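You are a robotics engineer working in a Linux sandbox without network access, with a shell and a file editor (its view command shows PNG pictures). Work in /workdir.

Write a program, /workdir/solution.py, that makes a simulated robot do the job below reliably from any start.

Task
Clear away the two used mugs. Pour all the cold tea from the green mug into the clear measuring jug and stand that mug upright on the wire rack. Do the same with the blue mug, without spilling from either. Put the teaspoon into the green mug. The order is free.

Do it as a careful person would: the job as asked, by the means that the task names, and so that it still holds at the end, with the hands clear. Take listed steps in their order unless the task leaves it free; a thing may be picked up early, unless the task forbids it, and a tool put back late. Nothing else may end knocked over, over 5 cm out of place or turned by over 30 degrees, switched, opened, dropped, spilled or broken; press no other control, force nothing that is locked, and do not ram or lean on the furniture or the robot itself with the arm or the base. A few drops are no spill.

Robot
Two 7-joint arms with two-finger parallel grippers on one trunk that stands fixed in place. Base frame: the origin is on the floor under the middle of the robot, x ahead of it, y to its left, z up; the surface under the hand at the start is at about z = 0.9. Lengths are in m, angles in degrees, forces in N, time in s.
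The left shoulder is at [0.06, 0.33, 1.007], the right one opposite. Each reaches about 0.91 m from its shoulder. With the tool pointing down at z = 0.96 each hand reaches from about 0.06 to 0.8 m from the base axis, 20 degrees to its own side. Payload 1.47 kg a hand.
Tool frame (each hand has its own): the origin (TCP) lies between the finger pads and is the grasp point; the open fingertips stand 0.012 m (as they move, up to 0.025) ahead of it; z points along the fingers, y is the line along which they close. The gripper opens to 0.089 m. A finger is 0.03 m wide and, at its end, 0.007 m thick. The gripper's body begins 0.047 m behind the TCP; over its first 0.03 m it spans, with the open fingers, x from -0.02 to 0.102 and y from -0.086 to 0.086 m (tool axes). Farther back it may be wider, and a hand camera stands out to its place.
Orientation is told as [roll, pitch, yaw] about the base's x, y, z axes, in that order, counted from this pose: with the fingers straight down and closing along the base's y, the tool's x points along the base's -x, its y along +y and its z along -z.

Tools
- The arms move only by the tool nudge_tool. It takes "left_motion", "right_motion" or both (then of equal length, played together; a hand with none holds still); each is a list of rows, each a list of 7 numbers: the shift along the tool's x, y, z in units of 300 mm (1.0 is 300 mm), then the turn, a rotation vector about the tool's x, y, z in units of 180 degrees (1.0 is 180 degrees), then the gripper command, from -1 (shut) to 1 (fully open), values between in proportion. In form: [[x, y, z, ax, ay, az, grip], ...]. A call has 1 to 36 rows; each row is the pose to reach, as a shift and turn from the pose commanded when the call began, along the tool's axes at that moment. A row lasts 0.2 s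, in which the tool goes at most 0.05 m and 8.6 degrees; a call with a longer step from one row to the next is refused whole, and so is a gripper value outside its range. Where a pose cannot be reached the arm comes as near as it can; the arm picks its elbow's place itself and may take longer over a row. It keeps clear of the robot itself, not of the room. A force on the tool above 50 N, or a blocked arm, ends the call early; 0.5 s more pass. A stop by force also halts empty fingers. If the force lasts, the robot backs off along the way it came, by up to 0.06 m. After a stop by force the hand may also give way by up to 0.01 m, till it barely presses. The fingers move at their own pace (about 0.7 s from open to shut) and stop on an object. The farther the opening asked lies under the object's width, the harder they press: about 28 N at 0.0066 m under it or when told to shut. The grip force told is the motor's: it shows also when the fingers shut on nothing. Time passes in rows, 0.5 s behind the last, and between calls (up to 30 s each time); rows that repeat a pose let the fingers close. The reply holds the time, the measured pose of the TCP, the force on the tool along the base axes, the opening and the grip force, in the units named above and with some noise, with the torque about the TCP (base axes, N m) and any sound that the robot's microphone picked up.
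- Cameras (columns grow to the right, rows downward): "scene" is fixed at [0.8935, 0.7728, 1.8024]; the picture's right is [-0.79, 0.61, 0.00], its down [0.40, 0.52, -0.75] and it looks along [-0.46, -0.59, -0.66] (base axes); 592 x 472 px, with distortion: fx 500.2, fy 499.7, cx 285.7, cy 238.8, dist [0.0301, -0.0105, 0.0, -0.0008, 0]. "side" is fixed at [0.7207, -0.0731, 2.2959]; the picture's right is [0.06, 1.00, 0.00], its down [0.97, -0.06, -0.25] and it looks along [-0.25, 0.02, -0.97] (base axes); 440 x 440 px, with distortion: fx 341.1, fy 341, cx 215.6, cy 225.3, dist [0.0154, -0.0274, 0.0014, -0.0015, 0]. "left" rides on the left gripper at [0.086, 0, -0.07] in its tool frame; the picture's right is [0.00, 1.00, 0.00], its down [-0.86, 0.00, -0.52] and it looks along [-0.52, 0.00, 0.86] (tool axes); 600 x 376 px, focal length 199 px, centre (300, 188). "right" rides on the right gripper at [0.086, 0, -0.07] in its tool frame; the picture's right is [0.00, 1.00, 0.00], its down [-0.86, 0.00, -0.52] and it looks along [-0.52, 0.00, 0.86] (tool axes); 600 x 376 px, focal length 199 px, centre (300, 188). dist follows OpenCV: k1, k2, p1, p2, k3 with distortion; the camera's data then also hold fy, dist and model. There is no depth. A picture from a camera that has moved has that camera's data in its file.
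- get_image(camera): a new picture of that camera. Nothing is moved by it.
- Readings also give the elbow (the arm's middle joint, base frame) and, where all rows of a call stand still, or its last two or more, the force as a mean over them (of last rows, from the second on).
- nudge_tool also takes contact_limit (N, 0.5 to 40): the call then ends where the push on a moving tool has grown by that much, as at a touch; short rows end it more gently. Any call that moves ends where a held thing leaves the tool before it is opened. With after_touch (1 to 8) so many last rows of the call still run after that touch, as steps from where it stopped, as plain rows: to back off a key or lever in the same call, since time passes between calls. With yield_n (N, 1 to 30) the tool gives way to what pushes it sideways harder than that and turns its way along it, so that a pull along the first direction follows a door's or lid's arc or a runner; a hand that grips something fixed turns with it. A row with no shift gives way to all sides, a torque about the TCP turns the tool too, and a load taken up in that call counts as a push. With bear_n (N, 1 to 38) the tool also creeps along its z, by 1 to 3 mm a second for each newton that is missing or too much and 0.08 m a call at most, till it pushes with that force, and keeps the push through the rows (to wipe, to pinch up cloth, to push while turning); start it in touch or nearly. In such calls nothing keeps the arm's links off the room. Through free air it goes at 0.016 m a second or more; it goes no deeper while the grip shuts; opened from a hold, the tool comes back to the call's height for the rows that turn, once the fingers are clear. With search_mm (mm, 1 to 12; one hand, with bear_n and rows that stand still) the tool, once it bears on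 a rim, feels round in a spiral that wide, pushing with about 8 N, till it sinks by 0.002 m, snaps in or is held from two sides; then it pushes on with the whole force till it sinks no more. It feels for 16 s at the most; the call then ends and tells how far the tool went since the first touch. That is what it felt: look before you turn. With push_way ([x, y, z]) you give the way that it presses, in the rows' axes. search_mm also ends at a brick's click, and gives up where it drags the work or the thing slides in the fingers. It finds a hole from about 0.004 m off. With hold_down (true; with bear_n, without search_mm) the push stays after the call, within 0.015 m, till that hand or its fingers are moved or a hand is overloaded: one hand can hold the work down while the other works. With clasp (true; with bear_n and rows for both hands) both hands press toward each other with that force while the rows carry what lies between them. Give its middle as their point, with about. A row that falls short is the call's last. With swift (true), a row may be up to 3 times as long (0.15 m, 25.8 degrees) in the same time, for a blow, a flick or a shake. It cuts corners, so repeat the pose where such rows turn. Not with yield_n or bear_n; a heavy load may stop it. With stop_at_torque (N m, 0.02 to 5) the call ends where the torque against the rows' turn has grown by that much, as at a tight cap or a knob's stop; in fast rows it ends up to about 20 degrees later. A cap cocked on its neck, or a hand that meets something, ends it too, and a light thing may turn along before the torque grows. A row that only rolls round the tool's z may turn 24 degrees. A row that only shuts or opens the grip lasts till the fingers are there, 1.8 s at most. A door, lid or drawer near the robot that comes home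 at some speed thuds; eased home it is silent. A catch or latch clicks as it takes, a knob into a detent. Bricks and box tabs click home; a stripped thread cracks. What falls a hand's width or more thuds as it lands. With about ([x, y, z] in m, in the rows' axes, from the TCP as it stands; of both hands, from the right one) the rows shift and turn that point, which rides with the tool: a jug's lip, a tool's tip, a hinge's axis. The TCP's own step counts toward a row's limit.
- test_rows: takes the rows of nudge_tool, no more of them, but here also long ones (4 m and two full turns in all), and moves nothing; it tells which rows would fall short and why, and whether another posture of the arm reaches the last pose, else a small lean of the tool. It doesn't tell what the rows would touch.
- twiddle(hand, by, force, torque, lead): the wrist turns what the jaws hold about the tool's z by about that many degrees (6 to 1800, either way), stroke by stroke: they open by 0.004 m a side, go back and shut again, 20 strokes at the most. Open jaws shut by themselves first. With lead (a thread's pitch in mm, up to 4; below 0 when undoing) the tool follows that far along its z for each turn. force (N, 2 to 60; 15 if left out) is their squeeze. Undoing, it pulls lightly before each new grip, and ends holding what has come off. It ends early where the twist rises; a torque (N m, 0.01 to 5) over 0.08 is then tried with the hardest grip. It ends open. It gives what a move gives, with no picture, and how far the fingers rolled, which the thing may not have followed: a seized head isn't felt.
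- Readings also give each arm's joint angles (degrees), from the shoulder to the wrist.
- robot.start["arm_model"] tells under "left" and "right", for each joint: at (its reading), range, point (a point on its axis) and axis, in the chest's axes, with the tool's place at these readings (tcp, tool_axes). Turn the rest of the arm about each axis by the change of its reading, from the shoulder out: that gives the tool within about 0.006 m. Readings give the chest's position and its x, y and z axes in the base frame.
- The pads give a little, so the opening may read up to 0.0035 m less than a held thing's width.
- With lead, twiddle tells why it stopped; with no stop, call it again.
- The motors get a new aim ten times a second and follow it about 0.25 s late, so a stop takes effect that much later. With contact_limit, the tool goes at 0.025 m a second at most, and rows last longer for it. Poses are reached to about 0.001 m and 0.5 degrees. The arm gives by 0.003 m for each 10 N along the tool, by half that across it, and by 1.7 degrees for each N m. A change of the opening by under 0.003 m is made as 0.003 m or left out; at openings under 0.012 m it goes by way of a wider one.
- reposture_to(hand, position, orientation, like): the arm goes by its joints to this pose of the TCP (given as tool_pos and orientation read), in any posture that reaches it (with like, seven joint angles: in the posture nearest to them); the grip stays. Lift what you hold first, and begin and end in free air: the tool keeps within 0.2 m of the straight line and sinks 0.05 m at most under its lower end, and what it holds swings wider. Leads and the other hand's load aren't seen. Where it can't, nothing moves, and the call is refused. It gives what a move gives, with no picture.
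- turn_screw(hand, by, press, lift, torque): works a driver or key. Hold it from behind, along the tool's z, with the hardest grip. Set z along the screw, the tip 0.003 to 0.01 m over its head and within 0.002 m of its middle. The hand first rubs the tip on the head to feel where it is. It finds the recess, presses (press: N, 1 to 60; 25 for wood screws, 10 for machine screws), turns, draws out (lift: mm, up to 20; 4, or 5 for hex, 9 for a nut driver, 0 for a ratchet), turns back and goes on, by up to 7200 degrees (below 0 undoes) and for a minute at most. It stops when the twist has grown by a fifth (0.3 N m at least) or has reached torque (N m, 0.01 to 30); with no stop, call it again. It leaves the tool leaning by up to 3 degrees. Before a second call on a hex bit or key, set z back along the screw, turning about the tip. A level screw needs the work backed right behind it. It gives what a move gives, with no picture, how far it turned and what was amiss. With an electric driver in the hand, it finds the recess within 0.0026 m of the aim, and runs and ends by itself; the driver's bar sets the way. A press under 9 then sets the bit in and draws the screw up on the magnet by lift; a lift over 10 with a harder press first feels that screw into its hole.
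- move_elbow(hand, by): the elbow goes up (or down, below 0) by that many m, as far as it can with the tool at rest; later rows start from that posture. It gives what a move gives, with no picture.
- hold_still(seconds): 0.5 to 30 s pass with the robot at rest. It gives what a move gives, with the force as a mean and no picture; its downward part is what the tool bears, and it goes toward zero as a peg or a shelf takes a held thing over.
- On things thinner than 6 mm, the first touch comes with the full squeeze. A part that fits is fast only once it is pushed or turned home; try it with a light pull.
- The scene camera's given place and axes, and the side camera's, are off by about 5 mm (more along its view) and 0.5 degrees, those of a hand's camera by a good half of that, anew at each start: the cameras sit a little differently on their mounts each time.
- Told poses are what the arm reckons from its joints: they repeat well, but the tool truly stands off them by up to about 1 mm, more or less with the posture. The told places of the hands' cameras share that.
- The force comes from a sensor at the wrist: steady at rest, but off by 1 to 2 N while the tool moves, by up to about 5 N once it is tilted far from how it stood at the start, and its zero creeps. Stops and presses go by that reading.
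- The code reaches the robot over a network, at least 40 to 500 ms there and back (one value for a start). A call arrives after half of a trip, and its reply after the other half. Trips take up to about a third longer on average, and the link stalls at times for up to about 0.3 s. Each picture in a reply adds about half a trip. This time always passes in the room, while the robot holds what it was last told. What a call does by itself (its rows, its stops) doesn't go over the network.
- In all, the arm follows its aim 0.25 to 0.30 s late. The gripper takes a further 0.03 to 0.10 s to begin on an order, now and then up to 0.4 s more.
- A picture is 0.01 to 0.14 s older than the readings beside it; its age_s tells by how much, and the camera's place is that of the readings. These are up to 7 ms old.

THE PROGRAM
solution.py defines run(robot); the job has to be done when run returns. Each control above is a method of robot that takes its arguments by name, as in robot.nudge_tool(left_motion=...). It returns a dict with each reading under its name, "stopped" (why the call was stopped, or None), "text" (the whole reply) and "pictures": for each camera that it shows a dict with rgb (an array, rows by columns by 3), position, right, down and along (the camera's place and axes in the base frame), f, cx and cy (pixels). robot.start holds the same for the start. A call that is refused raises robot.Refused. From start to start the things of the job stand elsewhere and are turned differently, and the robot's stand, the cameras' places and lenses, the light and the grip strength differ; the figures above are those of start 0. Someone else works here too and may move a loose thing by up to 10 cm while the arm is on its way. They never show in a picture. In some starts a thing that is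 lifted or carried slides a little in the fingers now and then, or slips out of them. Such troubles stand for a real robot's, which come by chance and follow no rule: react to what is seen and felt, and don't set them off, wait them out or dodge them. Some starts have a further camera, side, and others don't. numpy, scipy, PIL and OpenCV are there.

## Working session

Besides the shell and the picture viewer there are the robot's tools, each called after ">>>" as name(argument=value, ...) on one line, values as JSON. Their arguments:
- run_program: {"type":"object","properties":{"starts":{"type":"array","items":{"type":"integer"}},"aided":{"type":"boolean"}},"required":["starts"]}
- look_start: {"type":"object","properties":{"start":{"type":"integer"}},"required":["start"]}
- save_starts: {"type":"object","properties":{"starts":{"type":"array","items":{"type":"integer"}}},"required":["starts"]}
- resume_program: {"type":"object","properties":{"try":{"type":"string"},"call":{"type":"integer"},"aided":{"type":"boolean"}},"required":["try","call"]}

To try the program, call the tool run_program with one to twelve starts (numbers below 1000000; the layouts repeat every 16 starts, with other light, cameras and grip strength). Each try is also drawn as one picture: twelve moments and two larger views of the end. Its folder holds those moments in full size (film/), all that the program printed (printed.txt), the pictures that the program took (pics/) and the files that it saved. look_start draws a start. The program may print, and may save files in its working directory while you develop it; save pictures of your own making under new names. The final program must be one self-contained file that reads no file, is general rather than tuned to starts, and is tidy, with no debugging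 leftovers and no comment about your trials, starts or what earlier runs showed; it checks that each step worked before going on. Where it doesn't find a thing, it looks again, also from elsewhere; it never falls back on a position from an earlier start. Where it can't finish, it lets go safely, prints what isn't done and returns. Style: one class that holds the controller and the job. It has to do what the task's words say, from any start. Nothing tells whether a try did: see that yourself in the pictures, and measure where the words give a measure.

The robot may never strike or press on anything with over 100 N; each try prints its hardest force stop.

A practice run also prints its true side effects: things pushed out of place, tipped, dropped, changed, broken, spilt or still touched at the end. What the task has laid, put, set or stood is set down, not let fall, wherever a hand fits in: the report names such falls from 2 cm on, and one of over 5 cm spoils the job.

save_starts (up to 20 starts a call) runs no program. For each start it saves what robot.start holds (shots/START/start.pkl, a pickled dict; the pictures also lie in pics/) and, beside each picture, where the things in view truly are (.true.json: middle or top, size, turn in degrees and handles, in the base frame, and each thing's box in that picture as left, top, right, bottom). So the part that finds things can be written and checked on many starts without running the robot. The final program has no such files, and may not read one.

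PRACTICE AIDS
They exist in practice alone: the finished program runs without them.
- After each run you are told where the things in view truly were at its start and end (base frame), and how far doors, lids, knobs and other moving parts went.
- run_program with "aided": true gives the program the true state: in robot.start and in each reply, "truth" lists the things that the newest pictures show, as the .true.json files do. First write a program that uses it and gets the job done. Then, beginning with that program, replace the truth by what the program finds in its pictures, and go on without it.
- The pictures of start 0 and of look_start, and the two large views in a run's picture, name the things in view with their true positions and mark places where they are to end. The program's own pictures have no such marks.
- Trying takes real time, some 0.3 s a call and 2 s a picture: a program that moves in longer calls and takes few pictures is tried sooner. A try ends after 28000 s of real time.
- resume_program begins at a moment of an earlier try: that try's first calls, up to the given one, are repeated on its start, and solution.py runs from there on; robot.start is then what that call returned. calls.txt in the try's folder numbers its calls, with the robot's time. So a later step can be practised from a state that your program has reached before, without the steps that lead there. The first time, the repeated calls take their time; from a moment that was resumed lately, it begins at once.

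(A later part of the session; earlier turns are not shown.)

```bash
cd /workdir && cat build.sh && wc -l src/*.py dev/wrap.py && cat src/a_head.py src/b_vision.py
```

```text
#!/bin/bash
cd /workdir
cat src/a_head.py src/b_vision.py src/c_plan.py src/d_job.py > solution.py
[ "$1" = final ] || cat dev/wrap.py >> solution.py
python3 -c "import runpy; runpy.run_path('solution.py')"
   72 src/a_head.py
  230 src/b_vision.py
  117 src/c_plan.py
  671 src/d_job.py
   54 dev/wrap.py
 1144 total
"""Clear away two used mugs: pour their tea into the jug, stand them on the wire
rack and put the teaspoon into the green one.

Everything is found with the two hand cameras. A hand leans 45 degrees with its
camera on top, so that the camera looks straight down on what is between the
fingers. Lengths are in metres, angles in degrees, places in the base frame.
"""
import itertools
import math
from types import SimpleNamespace

import cv2
import numpy as np
from scipy.spatial.transform import Rotation

# The things of the job.
TABLE = 0.9
MUG_RADIUS, MUG_HEIGHT, MUG_MOUTH = 0.039, 0.095, 0.0385
JUG_RADIUS, JUG_FOOT, JUG_RIM = 0.059, 0.047, TABLE + 0.145
RACK_HALF, RACK_TOP = np.array([0.2, 0.13]), TABLE + 0.018
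SPOON_HALF = 0.069
# The spoon's outline: (place along it, toward the bowl; half width).
SPOON_OUTLINE = ((-0.069, 0.002), (-0.062, 0.0065), (-0.051, 0.0083), (-0.036, 0.006),
                 (-0.016, 0.0035), (0.0, 0.0028), (0.024, 0.003), (0.030, 0.008),
                 (0.038, 0.0125), (0.047, 0.014), (0.057, 0.0125), (0.064, 0.009),
                 (0.069, 0.002))
WORK_AREA = np.array([[0.24, -0.9], [0.70, 0.7]])
JUG_AREA = np.array([[0.3, -0.6], [0.85, 0.6]])

UP = np.array([0.0, 0.0, 1.0])
FINGERS_DOWN = np.diag([-1.0, 1.0, -1.0])


# ---------------------------------------------------------------- geometry

def wrap(angle):
    return (angle + 180) % 360 - 180


def heading(angle):
    """The level unit vector(s) at this azimuth."""
    angle = np.radians(angle)
    return np.stack([np.cos(angle), np.sin(angle), np.zeros_like(angle)], -1)


def azimuth(vector):
    return math.degrees(math.atan2(vector[1], vector[0]))


def at_height(place, z):
    return np.array([place[0], place[1], z])


def apart(a, b):
    """Level distance between two places."""
    return math.hypot(a[0] - b[0], a[1] - b[1])


def turned(axis, angle):
    return Rotation.from_rotvec(np.radians(angle) * np.asarray(axis)).as_matrix()


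def turn_between(first, second):
    """Rotation vector (degrees, in the first frame's axes) from one frame to another."""
    return Rotation.from_matrix(first.T @ second).as_rotvec(degrees=True)


def leaning(toward, lean):
    """Tool axes with the fingers leaning from straight down, the camera on that side."""
    return turned(UP, toward) @ turned((0, -1, 0), lean) @ np.diag([1.0, -1.0, -1.0])


# ------------------------------------------------------------------ vision

def white_balance(rgb):
    """Gains that make the grey worktop, which fills most of the picture, neutral."""
    pixels = rgb[: rgb.shape[0] * 2 // 3].reshape(-1, 3).astype(np.float32) + 1
    pixels = pixels[(pixels.min(1) > 25) & (pixels.max(1) < 245)]
    return 1 / np.median(pixels / pixels.mean(1, keepdims=True), axis=0)


def make_view(picture, gains, shift=(0, 0, 0)):
    """A picture with its camera and the layers that the detectors read."""
    rgb = cv2.GaussianBlur(picture["rgb"].astype(np.float32), (0, 0), 0.7) * np.float32(gains)
    red, green, blue = cv2.split(cv2.GaussianBlur(rgb, (0, 0), 1.0))
    low, high = np.minimum.reduce([red, green, blue]), np.maximum.reduce([red, green, blue])
    greenish = (green - np.maximum(red, blue)) / (high + 25)
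    bluish = np.minimum(blue - red, 1.3 * (blue - green)) / (high + 25)
    return SimpleNamespace(
        position=np.asarray(picture["position"]) + shift,
        axes=np.array([picture["right"], picture["down"], picture["along"]]),
        focal=picture["f"], centre=(picture["cx"] - 0.5, picture["cy"] - 0.5),
        rgb=rgb, light=np.log(rgb.min(2) + 12), tint=(high - low) / (high + 25),
        green=np.float32(greenish > 0.15), blue=np.float32(bluish > 0.2))


def project(view, points):
    local = (points - view.position) @ view.axes.T
    depth = np.maximum(local[..., 2:], 1e-3)
    return np.float32(local[..., :2] / depth * view.focal + view.centre)


def sample(view, layer, points, outside=np.nan):
    """The layer's values where a 2-D array of points appears in the picture."""
    return cv2.remap(layer, project(view, points), None, cv2.INTER_LINEAR,
                     borderValue=(outside,) * 4)


def grid(area, z, step):
    """Points that cover a level rectangle: rows run along x, columns along y."""
    x, y = (np.arange(low, high, step) for low, high in zip(*area))
    return np.stack(np.broadcast_arrays(x[:, None], y[None, :], z), -1)


def around(place, reach):
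    return np.array([np.subtract(place[:2], reach), np.add(place[:2], reach)])


def shifted(plan, offset, step):
    """A plan-view map read at a level offset from each of its cells."""
    move = np.float32([[1, 0, -offset[1] / step], [0, 1, -offset[0] / step]])
    return cv2.warpAffine(plan, move, plan.shape[::-1], flags=cv2.INTER_LINEAR,
                          borderValue=np.nan)


def evidence(contrast, full):
    """Contrast as a vote from 0 to 1; what is out of view gives none."""
    return np.clip(np.nan_to_num(contrast / full), 0, 1)


def best_cell(score):
    return np.unravel_index(np.argmax(score), score.shape)


def find_mug(view, colour, rim_z, area):
    """The likeliest white mouth with that colour beside it: (score, rim centre)."""
    step = 0.002
    points = grid(area, rim_z, step)
    light = sample(view, view.light, points)
    ring = np.mean([evidence(shifted(light, 0.0335 * way, step)
                             - shifted(light, 0.042 * way, step), 0.5)
                    for way in heading(np.arange(0, 360, 12))], axis=0)
    radius = np.hypot(*np.mgrid[-30:31, -30:31]) * step
    collar = np.float32((radius > 0.038) & (radius < 0.058)) * step ** 2
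    mouth = np.float32(radius < 0.03)
    patches = {name: sample(view, getattr(view, name), points, 0) for name in ("green", "blue")}
    beside = {name: cv2.filter2D(patch, -1, collar) for name, patch in patches.items()}
    inside = cv2.filter2D(patches[colour], -1, mouth / mouth.sum())
    own = beside.pop(colour)
    score = ring * evidence(own, 1e-4) * (own > beside.popitem()[1]) * (1 - inside)
    cell = best_cell(score)
    return float(score[cell]), points[cell]


def fit_rim(view, centre, radius, slack):
    """Fit a level circle to a bright mouth's edge: (centre, radius, share of edge that fits)."""
    ways = heading(np.arange(0, 360, 5))
    offsets = np.linspace(-slack, slack, 49)
    centre = np.array(centre, float)
    for _ in range(2):
        points = centre + ways[:, None] * (radius + offsets)[None, :, None]
        profile = np.exp(sample(view, view.light, points))
        fall = np.nan_to_num(profile[:, :-4] - profile[:, 4:])
        edge = offsets[2:-2][fall.argmax(1)]
        strength = evidence(fall.max(1), 0.5 * np.percentile(fall.max(1), 75) + 1e-3)
        model = np.column_stack([ways[:, :2], np.ones(len(ways))])
        weight = strength
        for scale in (0.4, 0.2, 0.1, 0.1):
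            fit = np.linalg.lstsq(model * weight[:, None], edge * weight, rcond=None)[0]
            miss = np.abs(model @ fit - edge) / slack
            weight = strength / (1 + (miss / scale) ** 2)
        centre[:2] += fit[:2]
        radius += fit[2]
    return centre, radius, float(np.mean((miss < 0.15) & (strength > 0.3)))


def find_handle(view, colour, rim):
    """Azimuth of a mug's handle in a view from above, or None."""
    angles = np.arange(0, 360, 3)
    arc = np.array([(0.052, -0.011), (0.059, -0.013), (0.065, -0.017), (0.070, -0.024)])
    points = rim + heading(angles)[:, None] * arc[:, :1] + UP * arc[:, 1:]
    seen = sample(view, getattr(view, colour), points, 0).mean(1)
    score = seen - np.maximum(np.roll(seen, 6), np.roll(seen, -6))
    score = score + 0.5 * (np.roll(score, 1) + np.roll(score, -1))
    return float(angles[score.argmax()]) if score.max() > 0.8 else None


def tea_share(view, rim, axis=UP):
    """How much of a mug's bottom looks brown, seen down its mouth."""
    bottom = grid(around((0, 0), 0.03), 0.0, 0.002)
    disc = np.linalg.norm(bottom, axis=-1) < 0.028
    rgb = sample(view, view.rgb, bottom + rim - axis * (MUG_HEIGHT - 0.01), 0)
    red, green, _ = cv2.split(cv2.GaussianBlur(rgb, (0, 0), 1.5))
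    return float(np.mean(((red - green) / (red + green + 8) > 0.15)[disc]))


def jug_score(view, places):
    """How well a pale jug standing at each of the places explains the picture."""
    def foot_to_rim(angles, share, margin):
        radius = JUG_FOOT + share * (JUG_RADIUS - JUG_FOOT) + margin
        return places[:, None] + heading(angles) * radius + UP * share * (JUG_RIM - TABLE)

    toward = view.position - places
    front = np.degrees(np.arctan2(toward[:, 1], toward[:, 0]))[:, None]
    level = np.hypot(toward[:, 0], toward[:, 1])[:, None]
    apex = JUG_FOOT + (JUG_RADIUS - JUG_FOOT) * toward[:, 2:] / (JUG_RIM - TABLE)
    limb = np.degrees(np.arccos(np.clip(apex / level, 0, 1)))
    outline = [(front + limb + (360 - 2 * limb) * np.linspace(0.03, 0.97, 16), 1.0),
               (front + limb * np.linspace(-0.9, 0.9, 6), 0.0)]
    outline += [(front + limb * np.array([-1, 1]), share) for share in (0.2, 0.4, 0.6, 0.8)]
    solid = cv2.morphologyEx(view.light, cv2.MORPH_OPEN, np.ones((7, 7), np.uint8))
    plastic = np.float32((solid > np.percentile(view.light[:300], 97) - 0.9) & (view.tint < 0.2))
    votes, pale = [], []
    for angles, share in outline:
        inner, outer = (foot_to_rim(angles, share, margin) for margin in (-0.005, 0.006))
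        vote = evidence(sample(view, solid, inner) - sample(view, solid, outer), 0.45)
        hidden = (limb < 25) & (share < 1)
        votes.append(np.where(hidden, np.nan, vote))
        pale.append(np.where(hidden, np.nan, sample(view, plastic, inner, 0)))
    return np.nanmean(np.hstack(votes), 1) * np.nanmean(np.hstack(pale), 1)


def find_jug(views, area):
    """The likeliest place of the jug in one or more views: (score, rim centre)."""
    for step in (0.008, 0.002):
        places = grid(area, TABLE, step).reshape(-1, 3)
        score = np.mean([jug_score(view, places) for view in views], axis=0)
        place = places[score.argmax()]
        area = around(place, 0.012)
    return float(score.max()), at_height(place, JUG_RIM)


def find_rack(view, area):
    """The likeliest rectangle of thin pale wires: (score, centre, azimuth of its length)."""
    step, reach = 0.004, 0.27
    light = np.exp(view.light)
    wires = cv2.morphologyEx(light, cv2.MORPH_TOPHAT, np.ones((9, 9), np.uint8))
    wires = wires / np.percentile(light[:300], 97) * (view.tint < 0.2)
    points = grid(area + [[-reach], [reach]], RACK_TOP, step / 2)
    plan = sample(view, np.float32(wires), points, 0)
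    plan = evidence(cv2.GaussianBlur(plan, (0, 0), 2.5)[::2, ::2] - 0.09, 0.1)
    points = points[::2, ::2]
    offsets = grid(around((0, 0), reach + step / 2), 0.0, step)
    middle = len(offsets) // 2
    offsets -= offsets[middle, middle]
    best = (-1.0, None, None)
    for angle in range(-90, 90, 3):
        local = np.abs(offsets @ turned(UP, angle))[..., :2]
        beyond = (local - RACK_HALF).max(-1)
        parts = ((beyond < 0, 0.5), ((beyond < 0) & (beyond > -0.02), 0.5),
                 ((beyond > 0.004) & (beyond < 0.024), -0.7))
        template = np.float32(sum(part * weight / part.sum() for part, weight in parts))
        score = cv2.matchTemplate(plan, template, cv2.TM_CCORR)
        cell = best_cell(score)
        if score[cell] > best[0]:
            best = (float(score[cell]), points[cell[0] + middle, cell[1] + middle], float(angle))
    return best


def find_spoon(view, area, step=0.002, angles=range(0, 360, 6), z=TABLE + 0.006):
    """The best match of the spoon's bright shape: (score, middle, azimuth of the bowl)."""
    reach = SPOON_HALF + 0.016
    points = grid(area + [[-reach], [reach]], z, step)
    light = sample(view, view.light - 3 * np.maximum(view.tint - 0.15, 0), points)
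    seen = np.isfinite(light)
    if not seen.any():
        return 0.0, None, None
    light = np.where(seen, light - np.median(light[seen]), 0)
    light = cv2.GaussianBlur(np.clip(light, -0.5, 1.2), (0, 0), 0.0012 / step)
    middle = int(reach / step)
    offsets = np.stack(np.mgrid[-middle:middle + 1, -middle:middle + 1], -1) * step
    best = (-1.0, None, None)
    for angle in angles:
        along, across = np.moveaxis(offsets @ turned(UP, angle)[:2, :2], -1, 0)
        beyond = np.maximum(np.abs(across) - np.interp(along, *zip(*SPOON_OUTLINE)),
                            np.abs(along) - SPOON_HALF)
        window = np.float32(beyond < 0.011)
        window /= window.sum()
        shape = np.clip(0.5 - beyond / 0.004, 0, 1)
        shape -= np.sum(shape * window)
        template = np.float32(shape * window / np.sqrt(np.sum(shape ** 2 * window)))
        match, mean, square = (cv2.matchTemplate(layer, kernel, cv2.TM_CCORR) for layer, kernel
                               in ((light, template), (light, window), (light ** 2, window)))
        score = match / np.sqrt(np.maximum(square - mean ** 2, 0) + 0.01)
        cell = best_cell(score)
        if score[cell] > best[0]:
            best = (float(score[cell]), points[cell[0] + middle, cell[1] + middle], float(angle))
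    return best


def bare_room(view, area):
    """Points on the worktop and how far each lies from anything that is not bare stone."""
    step = 0.004
    points = grid(area + [[-0.1], [0.1]], TABLE, step)
    light = sample(view, cv2.GaussianBlur(view.light, (0, 0), 1.5), points, 9)
    tint = sample(view, view.tint, points, 1)
    stone = np.median(light[light < 8])
    bare = (light < stone + 0.45) & (cv2.blur(light, (5, 5)) > stone - 0.45) & (tint < 0.2)
    room = cv2.distanceTransform(np.uint8(bare), cv2.DIST_L2, 5) * step
    return points[25:-25:4, 25:-25:4].reshape(-1, 3), room[25:-25:4, 25:-25:4].ravel()
```

```bash
cd /workdir && cat src/c_plan.py dev/wrap.py
```

```text
# ---------------------------------------------------------------- planning

HANDS = ("left", "right")
SIDE = {"left": 1, "right": -1}
OTHER = {"left": "right", "right": "left"}
SHOULDER = {hand: np.array([0.06, 0.33 * SIDE[hand], 1.007]) for hand in HANDS}
LEAN = 45.0                 # of the fingers, from straight down
CRUISE = 1.15               # TCP height at which a held thing clears the jug
OPEN, SPOON_GAP = 0.089, 0.034
GRIP_DEPTH = 0.018          # of the TCP under a mug's rim
FINGERTIP = 0.025           # ahead of the TCP, fingers nearly shut
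SPOON_LEAN = -23.0          # the lean at which a held spoon hangs steeply enough
FULL_TILT = 105.0
# Where a hand stands to look: x, distance to its own side, height, turn to the middle.
LOOKOUTS = ((0.35, 0.30, 1.24, 5), (0.40, 0.04, 1.24, 25), (0.33, 0.52, 1.24, -15),
            (0.50, 0.25, 1.26, 0))
PARKED = (0.28, 0.62, 1.26, -45)
# The hand as boxes in the tool frame: fingers, links, body, side box, camera.
HAND_BOXES = (((-0.015, 0.015), (-1, 1), (-0.045, 0.016)),
              ((-0.02, 0.02), (-0.086, 0.086), (-0.09, -0.047)),
              ((-0.04, 0.04), (-0.052, 0.052), (-0.25, -0.05)),
              ((-0.07, -0.04), (-0.02, 0.02), (-0.12, -0.065)),
              ((0.068, 0.104), (-0.018, 0.018), (-0.10, -0.056)))


def outward(hand, place):
    """Azimuth from the hand's shoulder to a place."""
    return azimuth(np.subtract(place[:2], SHOULDER[hand][:2]))


def stance(position, toward, lean=LEAN):
    """A tool pose whose closing line is level: x, y, z, azimuth of the camera side, lean."""
    return np.array([*position, toward, lean], float)


def raised(at, by):
    return at + [0, 0, by, 0, 0]


def pose_of(at):
    return at[:3], leaning(at[3], at[4])


def station(hand, entry):
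    x, side, z, inward = entry
    return stance((x, side * SIDE[hand], z), -inward * SIDE[hand])


def route(stances, step=0.045, turn=8.0):
    """Poses through the stances, at most a step and a turn apart, easing in and out."""
    stances = np.array(stances)
    legs = np.diff(stances, axis=0)
    effort = np.maximum(np.linalg.norm(legs[:, :3], axis=1) / step,
                        np.linalg.norm(legs[:, 3:], axis=1) / turn)
    marks = np.concatenate([[0], np.cumsum(effort + 1e-6)])
    count = math.ceil(marks[-1]) + 2
    pace = np.minimum(np.minimum(np.arange(1, count + 1), np.arange(count, 0, -1)), 3)
    progress = np.cumsum(pace) / pace.sum() * marks[-1]
    return [pose_of(np.array([np.interp(done, marks, column) for column in stances.T]))
            for done in progress]


def overhead(start, goal):
    """Stances from one to another: up, across above everything, and down."""
    return [start, raised(start, max(CRUISE - start[2], 0)),
            raised(goal, max(CRUISE - goal[2], 0)), goal]


def wrist_of(hand, pose):
    """About where the arm's wrist lies for a tool pose."""
    position, axes = pose
    offset = heading(outward(hand, position)) + UP
    offset -= (offset @ axes[:, 2]) * axes[:, 2]
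    return position - 0.247 * axes[:, 2] - 0.076 * offset / np.linalg.norm(offset)


def strain(hand, at):
    """How awkward a stance is for the arm; infinite where it is plainly out of reach."""
    reach = np.linalg.norm(wrist_of(hand, pose_of(at)) - SHOULDER[hand])
    if not 0.16 < reach < 0.645:
        return math.inf
    twist = (at[3] - outward(hand, at)) / 120
    return twist ** 2 + 6 * max(0.3 - reach, 0) + 6 * max(reach - 0.57, 0)


def hand_shape(opening):
    """Points that fill the hand, in the tool frame."""
    boxes = np.array(HAND_BOXES, float)
    boxes[0, 1] *= opening / 2 + 0.012
    return np.array([point for box in boxes for point in itertools.product(
        *(np.linspace(low, high, 2 + int((high - low) / 0.025)) for low, high in box))])


def clearance(points, posts):
    """Least distance from the points to upright cylinders, each (top centre, radius)."""
    gaps = [np.hypot(np.maximum(np.linalg.norm(points[:, :2] - top[:2], axis=1) - radius, 0),
                     np.maximum(points[:, 2] - top[2], 0)).min() for top, radius in posts]
    return min(gaps, default=math.inf)


def pouring_pose(hold, jug, toward, side, tilt):
    """Tool pose that tilts a held mug with its lip just over the middle of the jug.

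    The fingers keep pointing one way while the hand rolls. The lip lies between a
    finger and the front, and sinks as the mug's foot rises clear of the jug.
    """
    lip = heading(side * np.interp(tilt, (45, FULL_TILT), (65, 45)))
    tipped = turned(np.cross(UP, lip), tilt)
    tool = leaning(0, hold.lean)
    swing = turned(UP, toward - azimuth(tipped @ tool[:, 2]))
    slope = math.radians(min(tilt, 90))
    height = 0.038 + 0.9 * math.cos(slope) * min(MUG_HEIGHT, 0.05 / max(math.sin(slope), 0.1))
    target = jug + height * UP - 0.012 * swing @ lip
    axes = swing @ tipped @ tool
    return target - swing @ tipped @ (MUG_RADIUS * lip) - axes @ hold.rim, axes




# ======== development logging only
import pickle as _pk, sys as _sys, time as _time
_log = open('log.txt', 'w')
def _say(*a): print(*a, file=_log, flush=True)
def _f(x):
    if isinstance(x, np.ndarray): return np.round(x, 4).tolist() if x.size < 10 else 'arr'
    if isinstance(x, (float, np.floating)): return round(float(x), 4)
    if isinstance(x, (tuple, list)): return [_f(y) for y in x] if len(x) < 6 else 'list'
    if isinstance(x, SimpleNamespace): return getattr(x, 'colour', 'ns')
    if callable(x): return 'fn'
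    return x
def _trace(name):
    fn = globals()[name]
    def g(*a, **k):
        r = fn(*a, **k); _say('      ', name, _f(r)); return r
    globals()[name] = g
for _n in ('find_mug', 'fit_rim', 'find_handle', 'tea_share', 'find_jug', 'find_rack', 'find_spoon', 'find_bowl', 'find_lying_mug', 'mug_slant', 'spoon_in_mug'):
    if _n in globals(): _trace(_n)
class _Spy:
    def __init__(s, robot):
        s.r = robot; s.start = robot.start; s.Refused = robot.Refused; s.n = 0; s.k = 0; s.now = robot.start; s.job = None
    def __getattr__(s, name):
        def call(**k):
            s.n += 1
            who = []; fr = _sys._getframe(1)
            while fr:
                if isinstance(fr.f_locals.get('self'), TeaClearer) and fr.f_code.co_name not in ('look', 'follow', 'move', 'persist', 'work', 'g', '<genexpr>'): who.append(fr.f_code.co_name)
                fr = fr.f_back
            try: r = getattr(s.r, name)(**k)
            except s.Refused as e:
                _say(s.n, name, 'REFUSED', e, who); raise
            if name == 'get_image':
                s.k += 1
                j = s.job; h = k['camera']
                _pk.dump({**s.now, **r, 'gains': j.gains.get(h), 'shift': j.camera_shift.get(h), 'held': j.held.get(h)}, open(f"shot_{s.k:03d}_{h}_{'-'.join(who[:2])}.pkl", 'wb'))
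                tr = [(t['name'][:3], t['centre'], t['yaw'], t['tilt']) for t in r.get('truth', []) if t['name'] in ('mug', 'teaspoon') and t['centre'][2] > 0.97]
                _say(s.n, f'  shot {s.k}', h, '<'.join(who[:3]), tr or '')
            elif name == 'test_rows':
                _say(s.n, '  test', r['text'][:150])
            else:
                s.now = r
                h = k.get('hand') or ('left' if 'left_motion' in k else 'right')
                _say(s.n, r['t'], h, '<'.join(who[:3]), r[h + '_tool_pos'], 'q', [round(x) for x in r[h + '_joint angles']], 'F', r[h + '_wrist_force'], 'w', r[h + '_grip_width'], (r['stopped'] or '')[:110], [l for l in r['text'].split('\n') if 'sound' in l or 'heard' in l] or '')
            return r
        return call
_print = print
def print(*a, **k):
    _print(*a, **k)
    if 'file' not in k: _say('PRINT', *a)
def run(robot):
    spy = _Spy(robot); spy.job = TeaClearer(spy); spy.job.work()
    _say('shift', _f(list(spy.job.camera_shift.values())))
```

```bash
cd /workdir && cat src/d_job.py
```

```text
# --------------------------------------------------------------- the robot

class TeaClearer:
    """The controller and the job. A step that doesn't work raises RuntimeError."""

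    def __init__(self, robot):
        self.robot = robot
        self.now = robot.start
        self.opening = dict.fromkeys(HANDS, OPEN)
        self.held = dict.fromkeys(HANDS)
        self.gains = {}
        self.camera_shift = {}
        self.jug = self.rack = None
        self.mugs = {colour: SimpleNamespace(colour=colour, rim=None, handle=None, empty=False,
                                             racked=False, hand=None, shunned=[])
                     for colour in ("blue", "green")}
        self.spoon_stowed = False

    # ---- moving

    def pose(self, hand):
        axes = Rotation.from_euler("xyz", self.now[f"{hand}_orientation"], degrees=True)
        return np.array(self.now[f"{hand}_tool_pos"]), axes.as_matrix() @ FINGERS_DOWN

    def stance(self, hand):
        """The present stance; the last joint tells which way round the hand has turned."""
        position, axes = self.pose(hand)
        guess = outward(hand, position) + SIDE[hand] * self.now[f"{hand}_joint angles"][6]
        toward = guess + wrap(azimuth(axes[:, 1]) + 90 - guess)
        lean = math.degrees(math.atan2(axes[:, 2] @ heading(toward), -axes[2, 2]))
        return stance(position, toward, lean)

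    def width(self, hand):
        return self.now[f"{hand}_grip_width"]

    def rows(self, hand, poses):
        origin, frame = self.pose(hand)
        grip = 2 * self.opening[hand] / OPEN - 1
        return {f"{hand}_motion": [
            [*((position - origin) @ frame / 0.3).tolist(),
             *(turn_between(frame, axes) / 180).tolist(), grip] for position, axes in poses]}

    def reaches(self, hand, poses):
        """Whether the arm could go through the poses from where it is."""
        picked = np.unique(np.linspace(0, len(poses) - 1, 36).round().astype(int))
        reply = self.robot.test_rows(**self.rows(hand, [poses[index] for index in picked]))
        return "row" not in str(reply.get(f"{hand} hand would fall short", "")).split()[:1] \
            and "short by" not in reply["text"]

    def follow(self, hand, poses, touch=None):
        """Go through the poses. With a touch force, tells whether a touch ended the move."""
        options = {"contact_limit": touch} if touch else {}
        for part in np.array_split(np.arange(len(poses)), math.ceil(len(poses) / 36)):
            rows = self.rows(hand, [poses[index] for index in part])
            self.now = self.robot.nudge_tool(**rows, **options)
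            self.check_hold(hand)
            if self.now["stopped"]:
                if touch:
                    return True
                raise RuntimeError(f"the {hand} hand was {self.now['stopped']}")
            position, axes = self.pose(hand)
            goal, goal_axes = poses[part[-1]]
            if (np.linalg.norm(position - goal) > 0.008
                    or np.linalg.norm(turn_between(axes, goal_axes)) > 4):
                raise RuntimeError(f"the {hand} hand fell short of its goal")
        return False

    def move(self, hand, *stances):
        pace = (0.032, 6.0) if self.held[hand] else (0.045, 8.0)
        self.follow(hand, route([self.stance(hand), *stances], *pace))

    def feel(self, hand, goal, force, step=0.003):
        """Creep toward a stance; tells whether something was touched on the way."""
        return self.follow(hand, route([self.stance(hand), goal], step, 1.0), touch=force)

    def travel(self, hand, goal):
        self.make_way(hand)
        self.move(hand, *overhead(self.stance(hand), goal)[1:])

    def park(self, hand):
        goal = station(hand, PARKED)
        if np.linalg.norm(self.pose(hand)[0] - goal[:3]) > 0.02:
            self.move(hand, *overhead(self.stance(hand), goal)[1:])

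    def make_way(self, hand):
        self.park(OTHER[hand])

    def set_fingers(self, hand, opening):
        self.opening[hand] = opening
        self.held[hand] = None
        self.now = self.robot.nudge_tool(**self.rows(hand, [self.pose(hand)]))

    def check_hold(self, hand):
        hold = self.held[hand]
        if hold and self.width(hand) < hold.least:
            self.held[hand] = None
            raise RuntimeError(f"the {hold.name} slipped out of the {hand} hand")

    def unfold(self):
        """Move the hands apart, then turn their cameras outward."""
        ways = {}
        for hand in HANDS:
            start = self.stance(hand)
            spread = stance((0.36, 0.3 * SIDE[hand], 1.25), start[3], 0)
            half = stance(spread[:3], -90 * SIDE[hand], 0)
            ways[hand] = route([start, spread, half, station(hand, LOOKOUTS[0])])
        count = max(map(len, ways.values()))
        for first in range(0, count, 36):
            rows = {}
            for hand, way in ways.items():
                rows |= self.rows(hand, (way + way[-1:] * count)[first:min(first + 36, count)])
            self.now = self.robot.nudge_tool(**rows)

    def choose(self, hand, options, tries=14):
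        """The cheapest option (cost, stances, result) whose stances the arm can go through."""
        self.make_way(hand)
        options = sorted((option for option in options if option[0] < math.inf),
                         key=lambda option: option[0])
        failed = []
        for _, stances, result in options:
            if any(np.all(np.abs(stances[0] - other) < (0.03, 0.03, 1, 12, 5)) for other in failed):
                continue
            if self.reaches(hand, route(overhead(self.stance(hand), stances[0]) + stances[1:])):
                return result
            failed.append(stances[0])
            if len(failed) == tries:
                break
        return None

    def posts(self, without=None):
        """The tall things that a hand has to keep clear of."""
        posts = [] if self.jug is None else [(self.jug, 0.08)]
        for mug in self.mugs.values():
            if mug is not without and mug.rim is not None:
                posts.append((mug.rim, MUG_RADIUS))
                if mug.handle is not None:
                    posts.append((mug.rim + 0.058 * heading(mug.handle) - 0.01 * UP, 0.02))
        return posts

    def crowding(self, hand, at, opening, posts, load=()):
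        """A cost for a stance near tall things; infinite where the hand would touch one."""
        position, axes = pose_of(at)
        points = np.vstack([hand_shape(opening) @ axes.T + position, *load])
        gap = min(clearance(points, posts),
                  clearance(wrist_of(hand, (position, axes))[None], posts) - 0.075)
        return math.inf if gap < 0.008 else 25 * max(0.035 - gap, 0)

    # ---- looking

    def look(self, hand):
        picture = self.robot.get_image(camera=hand)["pictures"][hand]
        if hand not in self.gains:
            self.gains[hand] = white_balance(picture["rgb"])
        shift = self.pose(hand)[1] @ self.camera_shift.get(hand, np.zeros(3))
        return make_view(picture, self.gains[hand], shift)

    def views(self, hand):
        """Pictures from one lookout after another, with this hand first."""
        for entry in LOOKOUTS:
            for looker in (hand, OTHER[hand]):
                self.travel(looker, station(looker, entry))
                yield self.look(looker)

    def peer(self, hand, place, back, height=1.2):
        """A picture of a place from above and a little before it."""
        toward = outward(hand, place)
        reach = np.clip(apart(place, SHOULDER[hand]) - back, 0.3, 0.7)
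        self.travel(hand, stance(at_height(SHOULDER[hand] + reach * heading(toward), height),
                                 toward))
        return self.look(hand)

    def on_rack(self, place, margin):
        if self.rack is None:
            return False
        local = (at_height(place, RACK_TOP) - self.rack.centre) @ turned(UP, self.rack.angle)
        return bool(np.all(np.abs(local[:2]) < RACK_HALF - margin))

    def sight_jug(self, view, near, reach):
        """Update the jug's place from a close view; tells whether it was seen."""
        score, rim = find_jug([view], around(near, reach))
        rim, radius, fit = fit_rim(view, rim, JUG_RADIUS, 0.012)
        if score < 0.4 or fit < 0.5 or abs(radius - JUG_RADIUS) > 0.006:
            return False
        self.jug = rim
        return True

    def locate_jug(self, hand, first_views=()):
        for views in itertools.chain(first_views, ([view] for view in self.views(hand))):
            score, place = find_jug(views, JUG_AREA)
            if score > 0.35 and self.sight_jug(self.peer(hand, place, 0.16), place, 0.14):
                return
        raise RuntimeError("the jug was not found")

    def sight_rack(self, view):
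        score, centre, angle = find_rack(view, WORK_AREA)
        if score > 0.5:
            self.rack = SimpleNamespace(centre=centre, angle=angle)
        return score > 0.5

    def locate_rack(self, hand):
        if not any(self.sight_rack(view) for view in self.views(hand)):
            raise RuntimeError("the rack was not found")

    def spot_mug(self, mug, view, area=WORK_AREA):
        """The mug's rim as a view shows it, on the worktop or on the rack, or None."""
        found = [find_mug(view, mug.colour, floor + MUG_HEIGHT, area)
                 for floor in (TABLE, RACK_TOP)]
        score, rim = found[self.on_rack(found[1][1], 0.0)]
        return rim if score > 0.5 else None

    def sight_mug(self, mug, view):
        """Update a mug from a view from above; tells whether it was seen."""
        rim = self.spot_mug(mug, view, around(mug.rim, 0.15))
        if rim is None:
            return False
        rim, radius, fit = fit_rim(view, rim, MUG_MOUTH, 0.006)
        if fit < 0.6 or abs(radius - MUG_MOUTH) > 0.004:
            return False
        handle = find_handle(view, mug.colour, rim)
        mug.rim, mug.handle = rim, mug.handle if handle is None else handle
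        return True

    def hover_over(self, hand, mug, twist=0.0):
        """Look down on a mug, following it if it has been moved; returns the view."""
        for _ in range(4):
            toward = outward(hand, mug.rim)
            reach = min(apart(mug.rim, SHOULDER[hand]), 0.72)
            place = at_height(SHOULDER[hand] + reach * heading(toward), CRUISE)
            self.travel(hand, stance(place, toward + twist))
            before, view = mug.rim, self.look(hand)
            if not self.sight_mug(mug, view):
                break
            if apart(before, mug.rim) < 0.03:
                return view
        return None

    def locate_mug(self, mug):
        """Find a mug and look at it from above; returns the hand that did and its view."""
        def guesses():
            if mug.rim is not None:
                yield mug.rim
            for view in self.views(mug.hand or "right"):
                yield self.spot_mug(mug, view)

        for rim in guesses():
            if rim is not None:
                mug.rim = rim
                hand = mug.hand or min(HANDS, key=lambda hand: apart(rim, SHOULDER[hand]))
                view = self.hover_over(hand, mug)
                if view is not None:
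                    return hand, view
        mug.rim = None
        raise RuntimeError(f"the {mug.colour} mug was not found standing")

    def calibrate(self, hand, mug):
        """Find how far the camera sits off its mount from two looks with the hand turned."""
        self.camera_shift.pop(hand, None)
        for _ in range(3):
            frames, rims = [], []
            for twist in (-35, 35):
                if self.hover_over(hand, mug, twist) is None:
                    raise RuntimeError(f"the {mug.colour} mug is out of sight")
                frames.append(turned(UP, self.stance(hand)[3])[:2, :2])
                rims.append(mug.rim[:2])
            offset = np.linalg.solve(frames[0] - frames[1], rims[1] - rims[0])
            if np.linalg.norm(offset) < 0.013:
                self.camera_shift[hand] = np.append(offset, 0) @ leaning(0, LEAN)
                mug.rim[:2] += frames[1] @ offset
                return
        raise RuntimeError(f"the {hand} camera's looks disagree")

    def survey(self):
        """First look round, with both hands at their lookouts."""
        views = [self.look(hand) for hand in HANDS]
        self.sight_rack(views[1])
        for mug in self.mugs.values():
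            rims = (self.spot_mug(mug, view) for view in views)
            mug.rim = next((rim for rim in rims if rim is not None), None)
        self.locate_jug("right", [views])
        if self.rack is None:
            self.locate_rack("right")

    # ---- the mugs

    def mug_grasps(self, hand, mug):
        """Ways to straddle the mug with the handle ahead of the fingers or under the hand."""
        posts = self.posts(without=mug)
        for twist in range(-110, 111, 5):
            at = stance(mug.rim - GRIP_DEPTH * UP, outward(hand, mug.rim) + twist)
            off = abs(wrap(mug.handle - at[3]))
            if 42 < off < 148 or any(abs(wrap(at[3] - old)) < 12 for old in mug.shunned):
                continue
            cost = strain(hand, at) + 0.3 * (min(off, 180 - off) / 40) ** 2 + 0.1 * (off > 90)
            yield cost + self.crowding(hand, at, OPEN, posts), [at], at

    def rim_in_hand(self, hand, mug):
        """Centre of the rim between the fingers, in the tool frame, and the view."""
        position, axes = self.pose(hand)
        view = self.look(hand)
        score, rim = find_mug(view, mug.colour, position[2] + GRIP_DEPTH, around(position, 0.08))
        rim, radius, fit = fit_rim(view, rim, MUG_MOUTH, 0.008)
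        if score < 0.3 or fit < 0.6:
            return None, view
        rim = view.position + (rim - view.position) * MUG_MOUTH / radius
        return (rim - position) @ axes, view

    def pick_mug(self, hand, mug):
        for _ in range(4):
            if mug.handle is None:
                raise RuntimeError(f"the {mug.colour} mug's handle is out of sight")
            grasp = self.choose(hand, self.mug_grasps(hand, mug))
            if grasp is None:
                mug.hand, mug.shunned = OTHER[hand], []
                raise RuntimeError(f"the {hand} hand has no way to the {mug.colour} mug")
            self.travel(hand, raised(grasp, 0.065))
            handle = mug.handle
            if not self.sight_mug(mug, self.look(hand)):
                raise RuntimeError(f"the {mug.colour} mug is gone from under the hand")
            if apart(mug.rim, grasp) < 0.012 and abs(wrap(mug.handle - handle)) < 10:
                break
            if self.hover_over(hand, mug) is None:
                raise RuntimeError(f"the {mug.colour} mug has been moved")
        else:
            raise RuntimeError(f"the {mug.colour} mug doesn't stay in its place")
        grasp[:2] = mug.rim[:2]
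        self.move(hand, raised(grasp, 0.045))
        if self.feel(hand, grasp, 5, 0.005) and self.pose(hand)[0][2] > grasp[2] + 0.005:
< truncated lines 328-359 >
...side=side, jug=self.jug):
                return pouring_pose(hold, jug, toward, side, tilt)
            start = stance(plan(0)[0], toward, hold.lean)
            tilts = np.linspace(0, FULL_TILT, 15)
            if self.reaches(hand, route(overhead(self.stance(hand), start))[::2]
                            + [plan(tilt) for tilt in [*tilts, *tilts[::-2]]]):
                return plan, start
        return None

    def pour(self, hand):
        """Empty the held mug into the jug; tells whether this hand can do that."""
        mug = self.held[hand].mug
        for _ in range(5):
            if not self.sight_jug(self.peer(hand, self.jug, 0.2, CRUISE + 0.03), self.jug, 0.14):
                self.locate_jug(hand)
            self.check_seat(hand)
            found = self.pouring_plan(hand)
            if found is None:
                return False
            plan, start = found
            aim = self.jug
            self.travel(hand, start)
            self.follow(hand, [plan(tilt) for tilt in np.linspace(0, 48, 15)])
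            steady = self.sight_jug(self.look(hand), aim, 0.03) and apart(aim, self.jug) < 0.012
            top = FULL_TILT if steady else 48
            if steady:
                self.follow(hand, [plan(tilt) for tilt in [*np.linspace(50, top, 27), *[top] * 9]])
            self.follow(hand, [plan(tilt) for tilt in np.linspace(top, 0, int(top / 3.5))])
            view = self.check_seat(hand)
            position, axes = self.pose(hand)
            if steady and tea_share(view, position + axes @ self.held[hand].rim) < 0.1:
                mug.empty = True
                return True
        raise RuntimeError(f"tea is left in the {mug.colour} mug")

    def mug_settings(self, hand, places):
        """Ways to stand the held mug at one of the places, each (cost, foot centre)."""
        hold = self.held[hand]
        posts = self.posts(without=hold.mug)
        for (cost, foot), twist in itertools.product(places, range(-90, 91, 15)):
            toward, rim = outward(hand, foot) + twist, foot + MUG_HEIGHT * UP
            at = stance(rim - leaning(toward, hold.lean) @ hold.rim, toward, hold.lean)
            effort = cost + strain(hand, at)
            if effort < math.inf:
                load = (foot + MUG_RADIUS * heading(np.arange(0, 360, 30)),
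                        foot + 0.08 * heading(toward + hold.handle))
                yield effort + self.crowding(hand, at, OPEN, posts, load), [at], at

    def rack_places(self, mug):
        """Places along the rack's middle: green toward the left arm, blue away from it."""
        along = heading(self.rack.angle)
        along = along * np.sign(along[1] or 1)
        across = np.cross(along, UP)
        wish = 0.09 if mug.colour == "green" else -0.07
        return [(3 * abs(u - wish) + 6 * abs(v - 0.01), self.rack.centre + u * along + v * across)
                for u in np.arange(-0.13, 0.131, 0.02) for v in (-0.02, 0.01, 0.04)]

    def bare_places(self, hand, wish, radius):
        """Places on the bare worktop, near a wished one, that both hands reach."""
        for view in self.views(hand):
            points, room = bare_room(view, np.array([[0.36, -0.2], [0.58, 0.2]]))
            places = [(4 * apart(point, wish) + 10 * max(radius + 0.025 - free, 0), point)
                      for point, free in zip(points, room) if free > radius]
            if places:
                return sorted(places, key=lambda place: place[0])[:40]
        raise RuntimeError("there is no free place on the worktop")

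    def set_mug_down(self, hand, at):
        """Lower the held mug till it stands, let go and rise."""
        hold = self.held[hand]
        rim = at[:3] + pose_of(at)[1] @ hold.rim
        self.travel(hand, raised(at, 0.04))
        self.check_seat(hand)
        at = stance(rim - pose_of(at)[1] @ hold.rim, *at[3:])
        self.move(hand, raised(at, 0.014))
        for _ in range(3):
            touched = self.feel(hand, raised(at, -0.016), 3)
            if not touched or self.pose(hand)[0][2] < at[2] + 0.008:
                break
        if not touched:
            raise RuntimeError(f"nothing bears the {hold.name}")
        self.set_fingers(hand, OPEN)
        hold.mug.rim, hold.mug.handle = rim, at[3] + hold.handle
        self.move(hand, raised(self.stance(hand), 0.06))

    def stand_on_rack(self, hand):
        """Stand the held mug on the rack; tells whether this hand can do that."""
        mug = self.held[hand].mug
        if not any(option[0] < 1.2 for option in self.mug_settings(hand, self.rack_places(mug))):
            return False
        if not self.sight_rack(self.peer(hand, self.rack.centre, 0.25, 1.25)):
            self.locate_rack(hand)
        at = self.choose(hand, self.mug_settings(hand, self.rack_places(mug)))
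        if at is not None:
            self.set_mug_down(hand, at)
        return at is not None

    def stand_on_worktop(self, hand):
        places = self.bare_places(hand, (0.46, -0.04 * SIDE[hand]), 0.055)
        at = self.choose(hand, self.mug_settings(hand, places))
        if at is None:
            raise RuntimeError(f"there is no way to set the {self.held[hand].name} down")
        self.set_mug_down(hand, at)

    def clear_mug(self, mug):
        """Take the mug a step further; tells whether it stands empty on the rack."""
        hand, view = self.locate_mug(mug)
        mug.empty = mug.empty and tea_share(view, mug.rim) < 0.1
        mug.racked = mug.empty and self.on_rack(mug.rim, MUG_RADIUS + 0.01)
        if mug.racked:
            return True
        if hand not in self.camera_shift:
            self.calibrate(hand, mug)
        self.pick_mug(hand, mug)
        mug.hand = hand
        if not ((mug.empty or self.pour(hand)) and self.stand_on_rack(hand)):
            self.stand_on_worktop(hand)
            mug.hand = OTHER[hand]
        return False

    # ---- the spoon

    def sight_spoon(self, view, near, reach):
        """The spoon in a close view, as (middle, azimuth of the bowl), or None."""
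        score, middle, angle = find_spoon(view, around(near, reach))
        if score < 0.6:
            return None
        angles = [angle + flip + change for flip in (0, 180) for change in range(-6, 7, 2)]
        score, middle, angle = find_spoon(view, around(middle, 0.012), 0.001, angles)
        return (middle, angle) if score > 0.62 else None

    def locate_spoon(self, last=None):
        def guesses():
            if last is not None:
                yield last
            for entry in (1, 0, 2, 3):
                for hand in ("right", "left"):
                    self.travel(hand, station(hand, LOOKOUTS[entry]))
                    score, middle, _ = find_spoon(self.look(hand), WORK_AREA)
                    if score > 0.6:
                        yield middle

        for place in guesses():
            hand = "right" if apart(place, SHOULDER["right"]) < 0.7 else "left"
            spoon = self.sight_spoon(self.peer(hand, place, 0.06, CRUISE), place, 0.13)
            if spoon is not None:
                return spoon
        raise RuntimeError("the teaspoon was not found")

    def spoon_grasp(self, hand, spoon, lean, flip=0):
        """The stance whose lowest finger edge stands on the worktop beside the handle."""
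        middle, angle = spoon
        toward = outward(hand, middle) + wrap(angle + flip - outward(hand, middle))
        edge = np.array([-0.015 if lean else 0.0, 0, FINGERTIP])
        place = at_height(middle - (0.032 if lean else 0.028) * heading(angle), TABLE)
        return stance(place - leaning(toward, lean) @ edge, toward, lean)

    def spoon_cost(self, hand, at):
        if abs(at[3] - outward(hand, at)) > (75 if at[4] else 150):
            return math.inf
        return strain(hand, at) + self.crowding(hand, at, SPOON_GAP, self.posts())

    def pick_spoon(self, hand, spoon, lean, flip=0):
        grasp = self.spoon_grasp(hand, spoon, lean, flip)
        self.opening[hand] = OPEN
        self.travel(hand, raised(grasp, 0.07))
        seen = self.sight_spoon(self.look(hand), spoon[0], 0.03)
        if seen is None or apart(seen[0], spoon[0]) > 0.02 or abs(wrap(seen[1] - spoon[1])) > 15:
            raise RuntimeError("the teaspoon is not where it was seen")
        grasp = self.spoon_grasp(hand, seen, lean, flip)
        self.opening[hand] = SPOON_GAP
        self.move(hand, raised(grasp, 0.03), raised(grasp, 0.016))
        for _ in range(2):
            touched = self.feel(hand, raised(grasp, -0.008), 3, 0.002)
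            if self.pose(hand)[0][2] < grasp[2] + 0.003:
                break
        else:
            raise RuntimeError("the fingers met something over the teaspoon")
        self.move(hand, raised(self.stance(hand), 0.0025 if touched else 0))
        self.set_fingers(hand, 0)
        if not 0.003 < self.width(hand) < 0.022:
            raise RuntimeError("the grip on the teaspoon failed")
        position, axes = self.pose(hand)
        self.held[hand] = SimpleNamespace(
            name="teaspoon", least=0.0015, mug=None, level=self.stance(hand),
            middle=(seen[0] - position) @ axes, along=heading(seen[1]) @ axes)
        self.move(hand, raised(self.stance(hand), 0.03))
        self.look(hand)

    def lay_spoon(self, hand):
        """Lay the held spoon where the right hand can take it leaning; returns its place."""
        hold, options = self.held[hand], []
        bowl = azimuth(leaning(0, hold.level[4]) @ hold.along)
        self.move(hand, raised(self.stance(hand), CRUISE - self.pose(hand)[0][2]))
        for (cost, place), twist in itertools.product(
                self.bare_places(hand, (0.46, 0.06), 0.075)[:12], range(-60, 61, 15)):
            angle = outward("right", place) + twist
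            toward = outward(hand, place) + wrap(angle - bowl - outward(hand, place))
            position = place - leaning(toward, hold.level[4]) @ hold.middle
            at = stance(at_height(position, hold.level[2]), toward, hold.level[4])
            cost += self.spoon_cost("right", self.spoon_grasp("right", (place, angle), LEAN))
            options.append((cost + 0.3 * self.spoon_cost(hand, at), [at], (at, place)))
        chosen = self.choose(hand, options)
        if chosen is None:
            raise RuntimeError("there is no way to lay the teaspoon down")
        at, place = chosen
        self.travel(hand, raised(at, 0.02))
        self.feel(hand, at, 3)
        self.set_fingers(hand, SPOON_GAP)
        self.move(hand, raised(at, 0.05))
        self.opening[hand] = OPEN
        return place

    def turn_spoon(self, spoon):
        """Take the spoon from straight above and lay it handier; returns its new place."""
        options = [(hand, flip, self.spoon_grasp(hand, spoon, 0, flip))
                   for hand in HANDS for flip in (0, 180)]
        options.sort(key=lambda option: self.spoon_cost(option[0], option[2]))
        for hand, flip, at in options:
            if self.choose(hand, [(self.spoon_cost(hand, at), [at], True)]):
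                self.pick_spoon(hand, spoon, 0, flip)
                return self.lay_spoon(hand)
        raise RuntimeError("neither hand has a way to the teaspoon")

    def spoon_entries(self, hand, mug):
        """Ways to lower the held spoon, bowl first, to the bottom of a mug."""
        hold, posts = self.held[hand], self.posts(without=mug)
        tip = hold.middle + SPOON_HALF * hold.along
        for twist in range(-120, 121, 15):
            toward = outward(hand, mug.rim) + twist
            axes = leaning(toward, SPOON_LEAN)
            way = [stance(mug.rim + ahead * heading(toward) + height * UP - axes @ tip,
                          toward, SPOON_LEAN)
                   for ahead, height in ((0, 0.045), (0, 0), (0.012, 0.007 - MUG_HEIGHT))]
            cost = strain(hand, way[0]) + self.crowding(hand, way[-1], SPOON_GAP, posts)
            yield cost, way, way

    def drop_in_spoon(self, hand, mug):
        if self.hover_over(hand, mug) is None:
            self.locate_mug(mug)
        way = self.choose(hand, self.spoon_entries(hand, mug))
        if way is None:
            raise RuntimeError("there is no way to the green mug with the teaspoon")
        above, mouth, bottom = way
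        self.travel(hand, above)
        self.look(hand)
        self.move(hand, raised(mouth, 0.015))
        self.feel(hand, raised(bottom, -0.012), 2, 0.0045)
        self.look(hand)
        if self.pose(hand)[0][2] > bottom[2] + 0.02:
            raise RuntimeError("the teaspoon didn't reach the mug's bottom")
        self.set_fingers(hand, SPOON_GAP)
        at = self.stance(hand)
        self.move(hand, stance(at[:3] - 0.06 * pose_of(at)[1][:, 2], *at[3:]))
        self.opening[hand] = OPEN

    def stow_spoon(self):
        hand, mug, place = "right", self.mugs["green"], None
        for _ in range(3):
            spoon = self.locate_spoon(place)
            grasp = self.spoon_grasp(hand, spoon, LEAN)
            if self.choose(hand, [(self.spoon_cost(hand, grasp), [grasp], True)]):
                self.pick_spoon(hand, spoon, LEAN)
                self.drop_in_spoon(hand, mug)
                self.hover_over(hand, mug)
                self.spoon_stowed = True
                return True
            place = self.turn_spoon(spoon)
        return False

    # ---- the job

    def recover(self):
        """After a failed step: put down what is held and bring both hands up, open."""
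        for hand in HANDS:
            hold = self.held[hand]
            if hold is None:
                self.set_fingers(hand, OPEN)
            at = self.stance(hand)
            self.move(hand, raised(at, max(CRUISE - at[2], 0)))
            if hold and hold.mug:
                self.stand_on_worktop(hand)
            elif hold:
                self.lay_spoon(hand)

    def persist(self, step, *arguments, tries=7):
        """Repeat a step till it tells that it is done, recovering from what goes wrong."""
        for _ in range(tries):
            try:
                if step(*arguments) is not False:
                    return True
            except (RuntimeError, self.robot.Refused) as trouble:
                print(f"Trying again: {trouble}")
                self.recover()
        return False

    def work(self):
        self.unfold()
        if self.persist(self.survey, tries=2):
            for mug in self.mugs.values():
                self.persist(self.clear_mug, mug)
            if self.mugs["green"].racked:
                self.persist(self.stow_spoon)
        for hand in HANDS:
            self.park(hand)
        undone = [f"the {mug.colour} mug is not " + ("on the rack" if mug.empty else "emptied")
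                  for mug in self.mugs.values() if not mug.racked]
        undone += [] if self.spoon_stowed else ["the teaspoon is not in the green mug"]
        print("Not done: " + "; ".join(undone) if undone else "Done.")


def run(robot):
    TeaClearer(robot).work()
```

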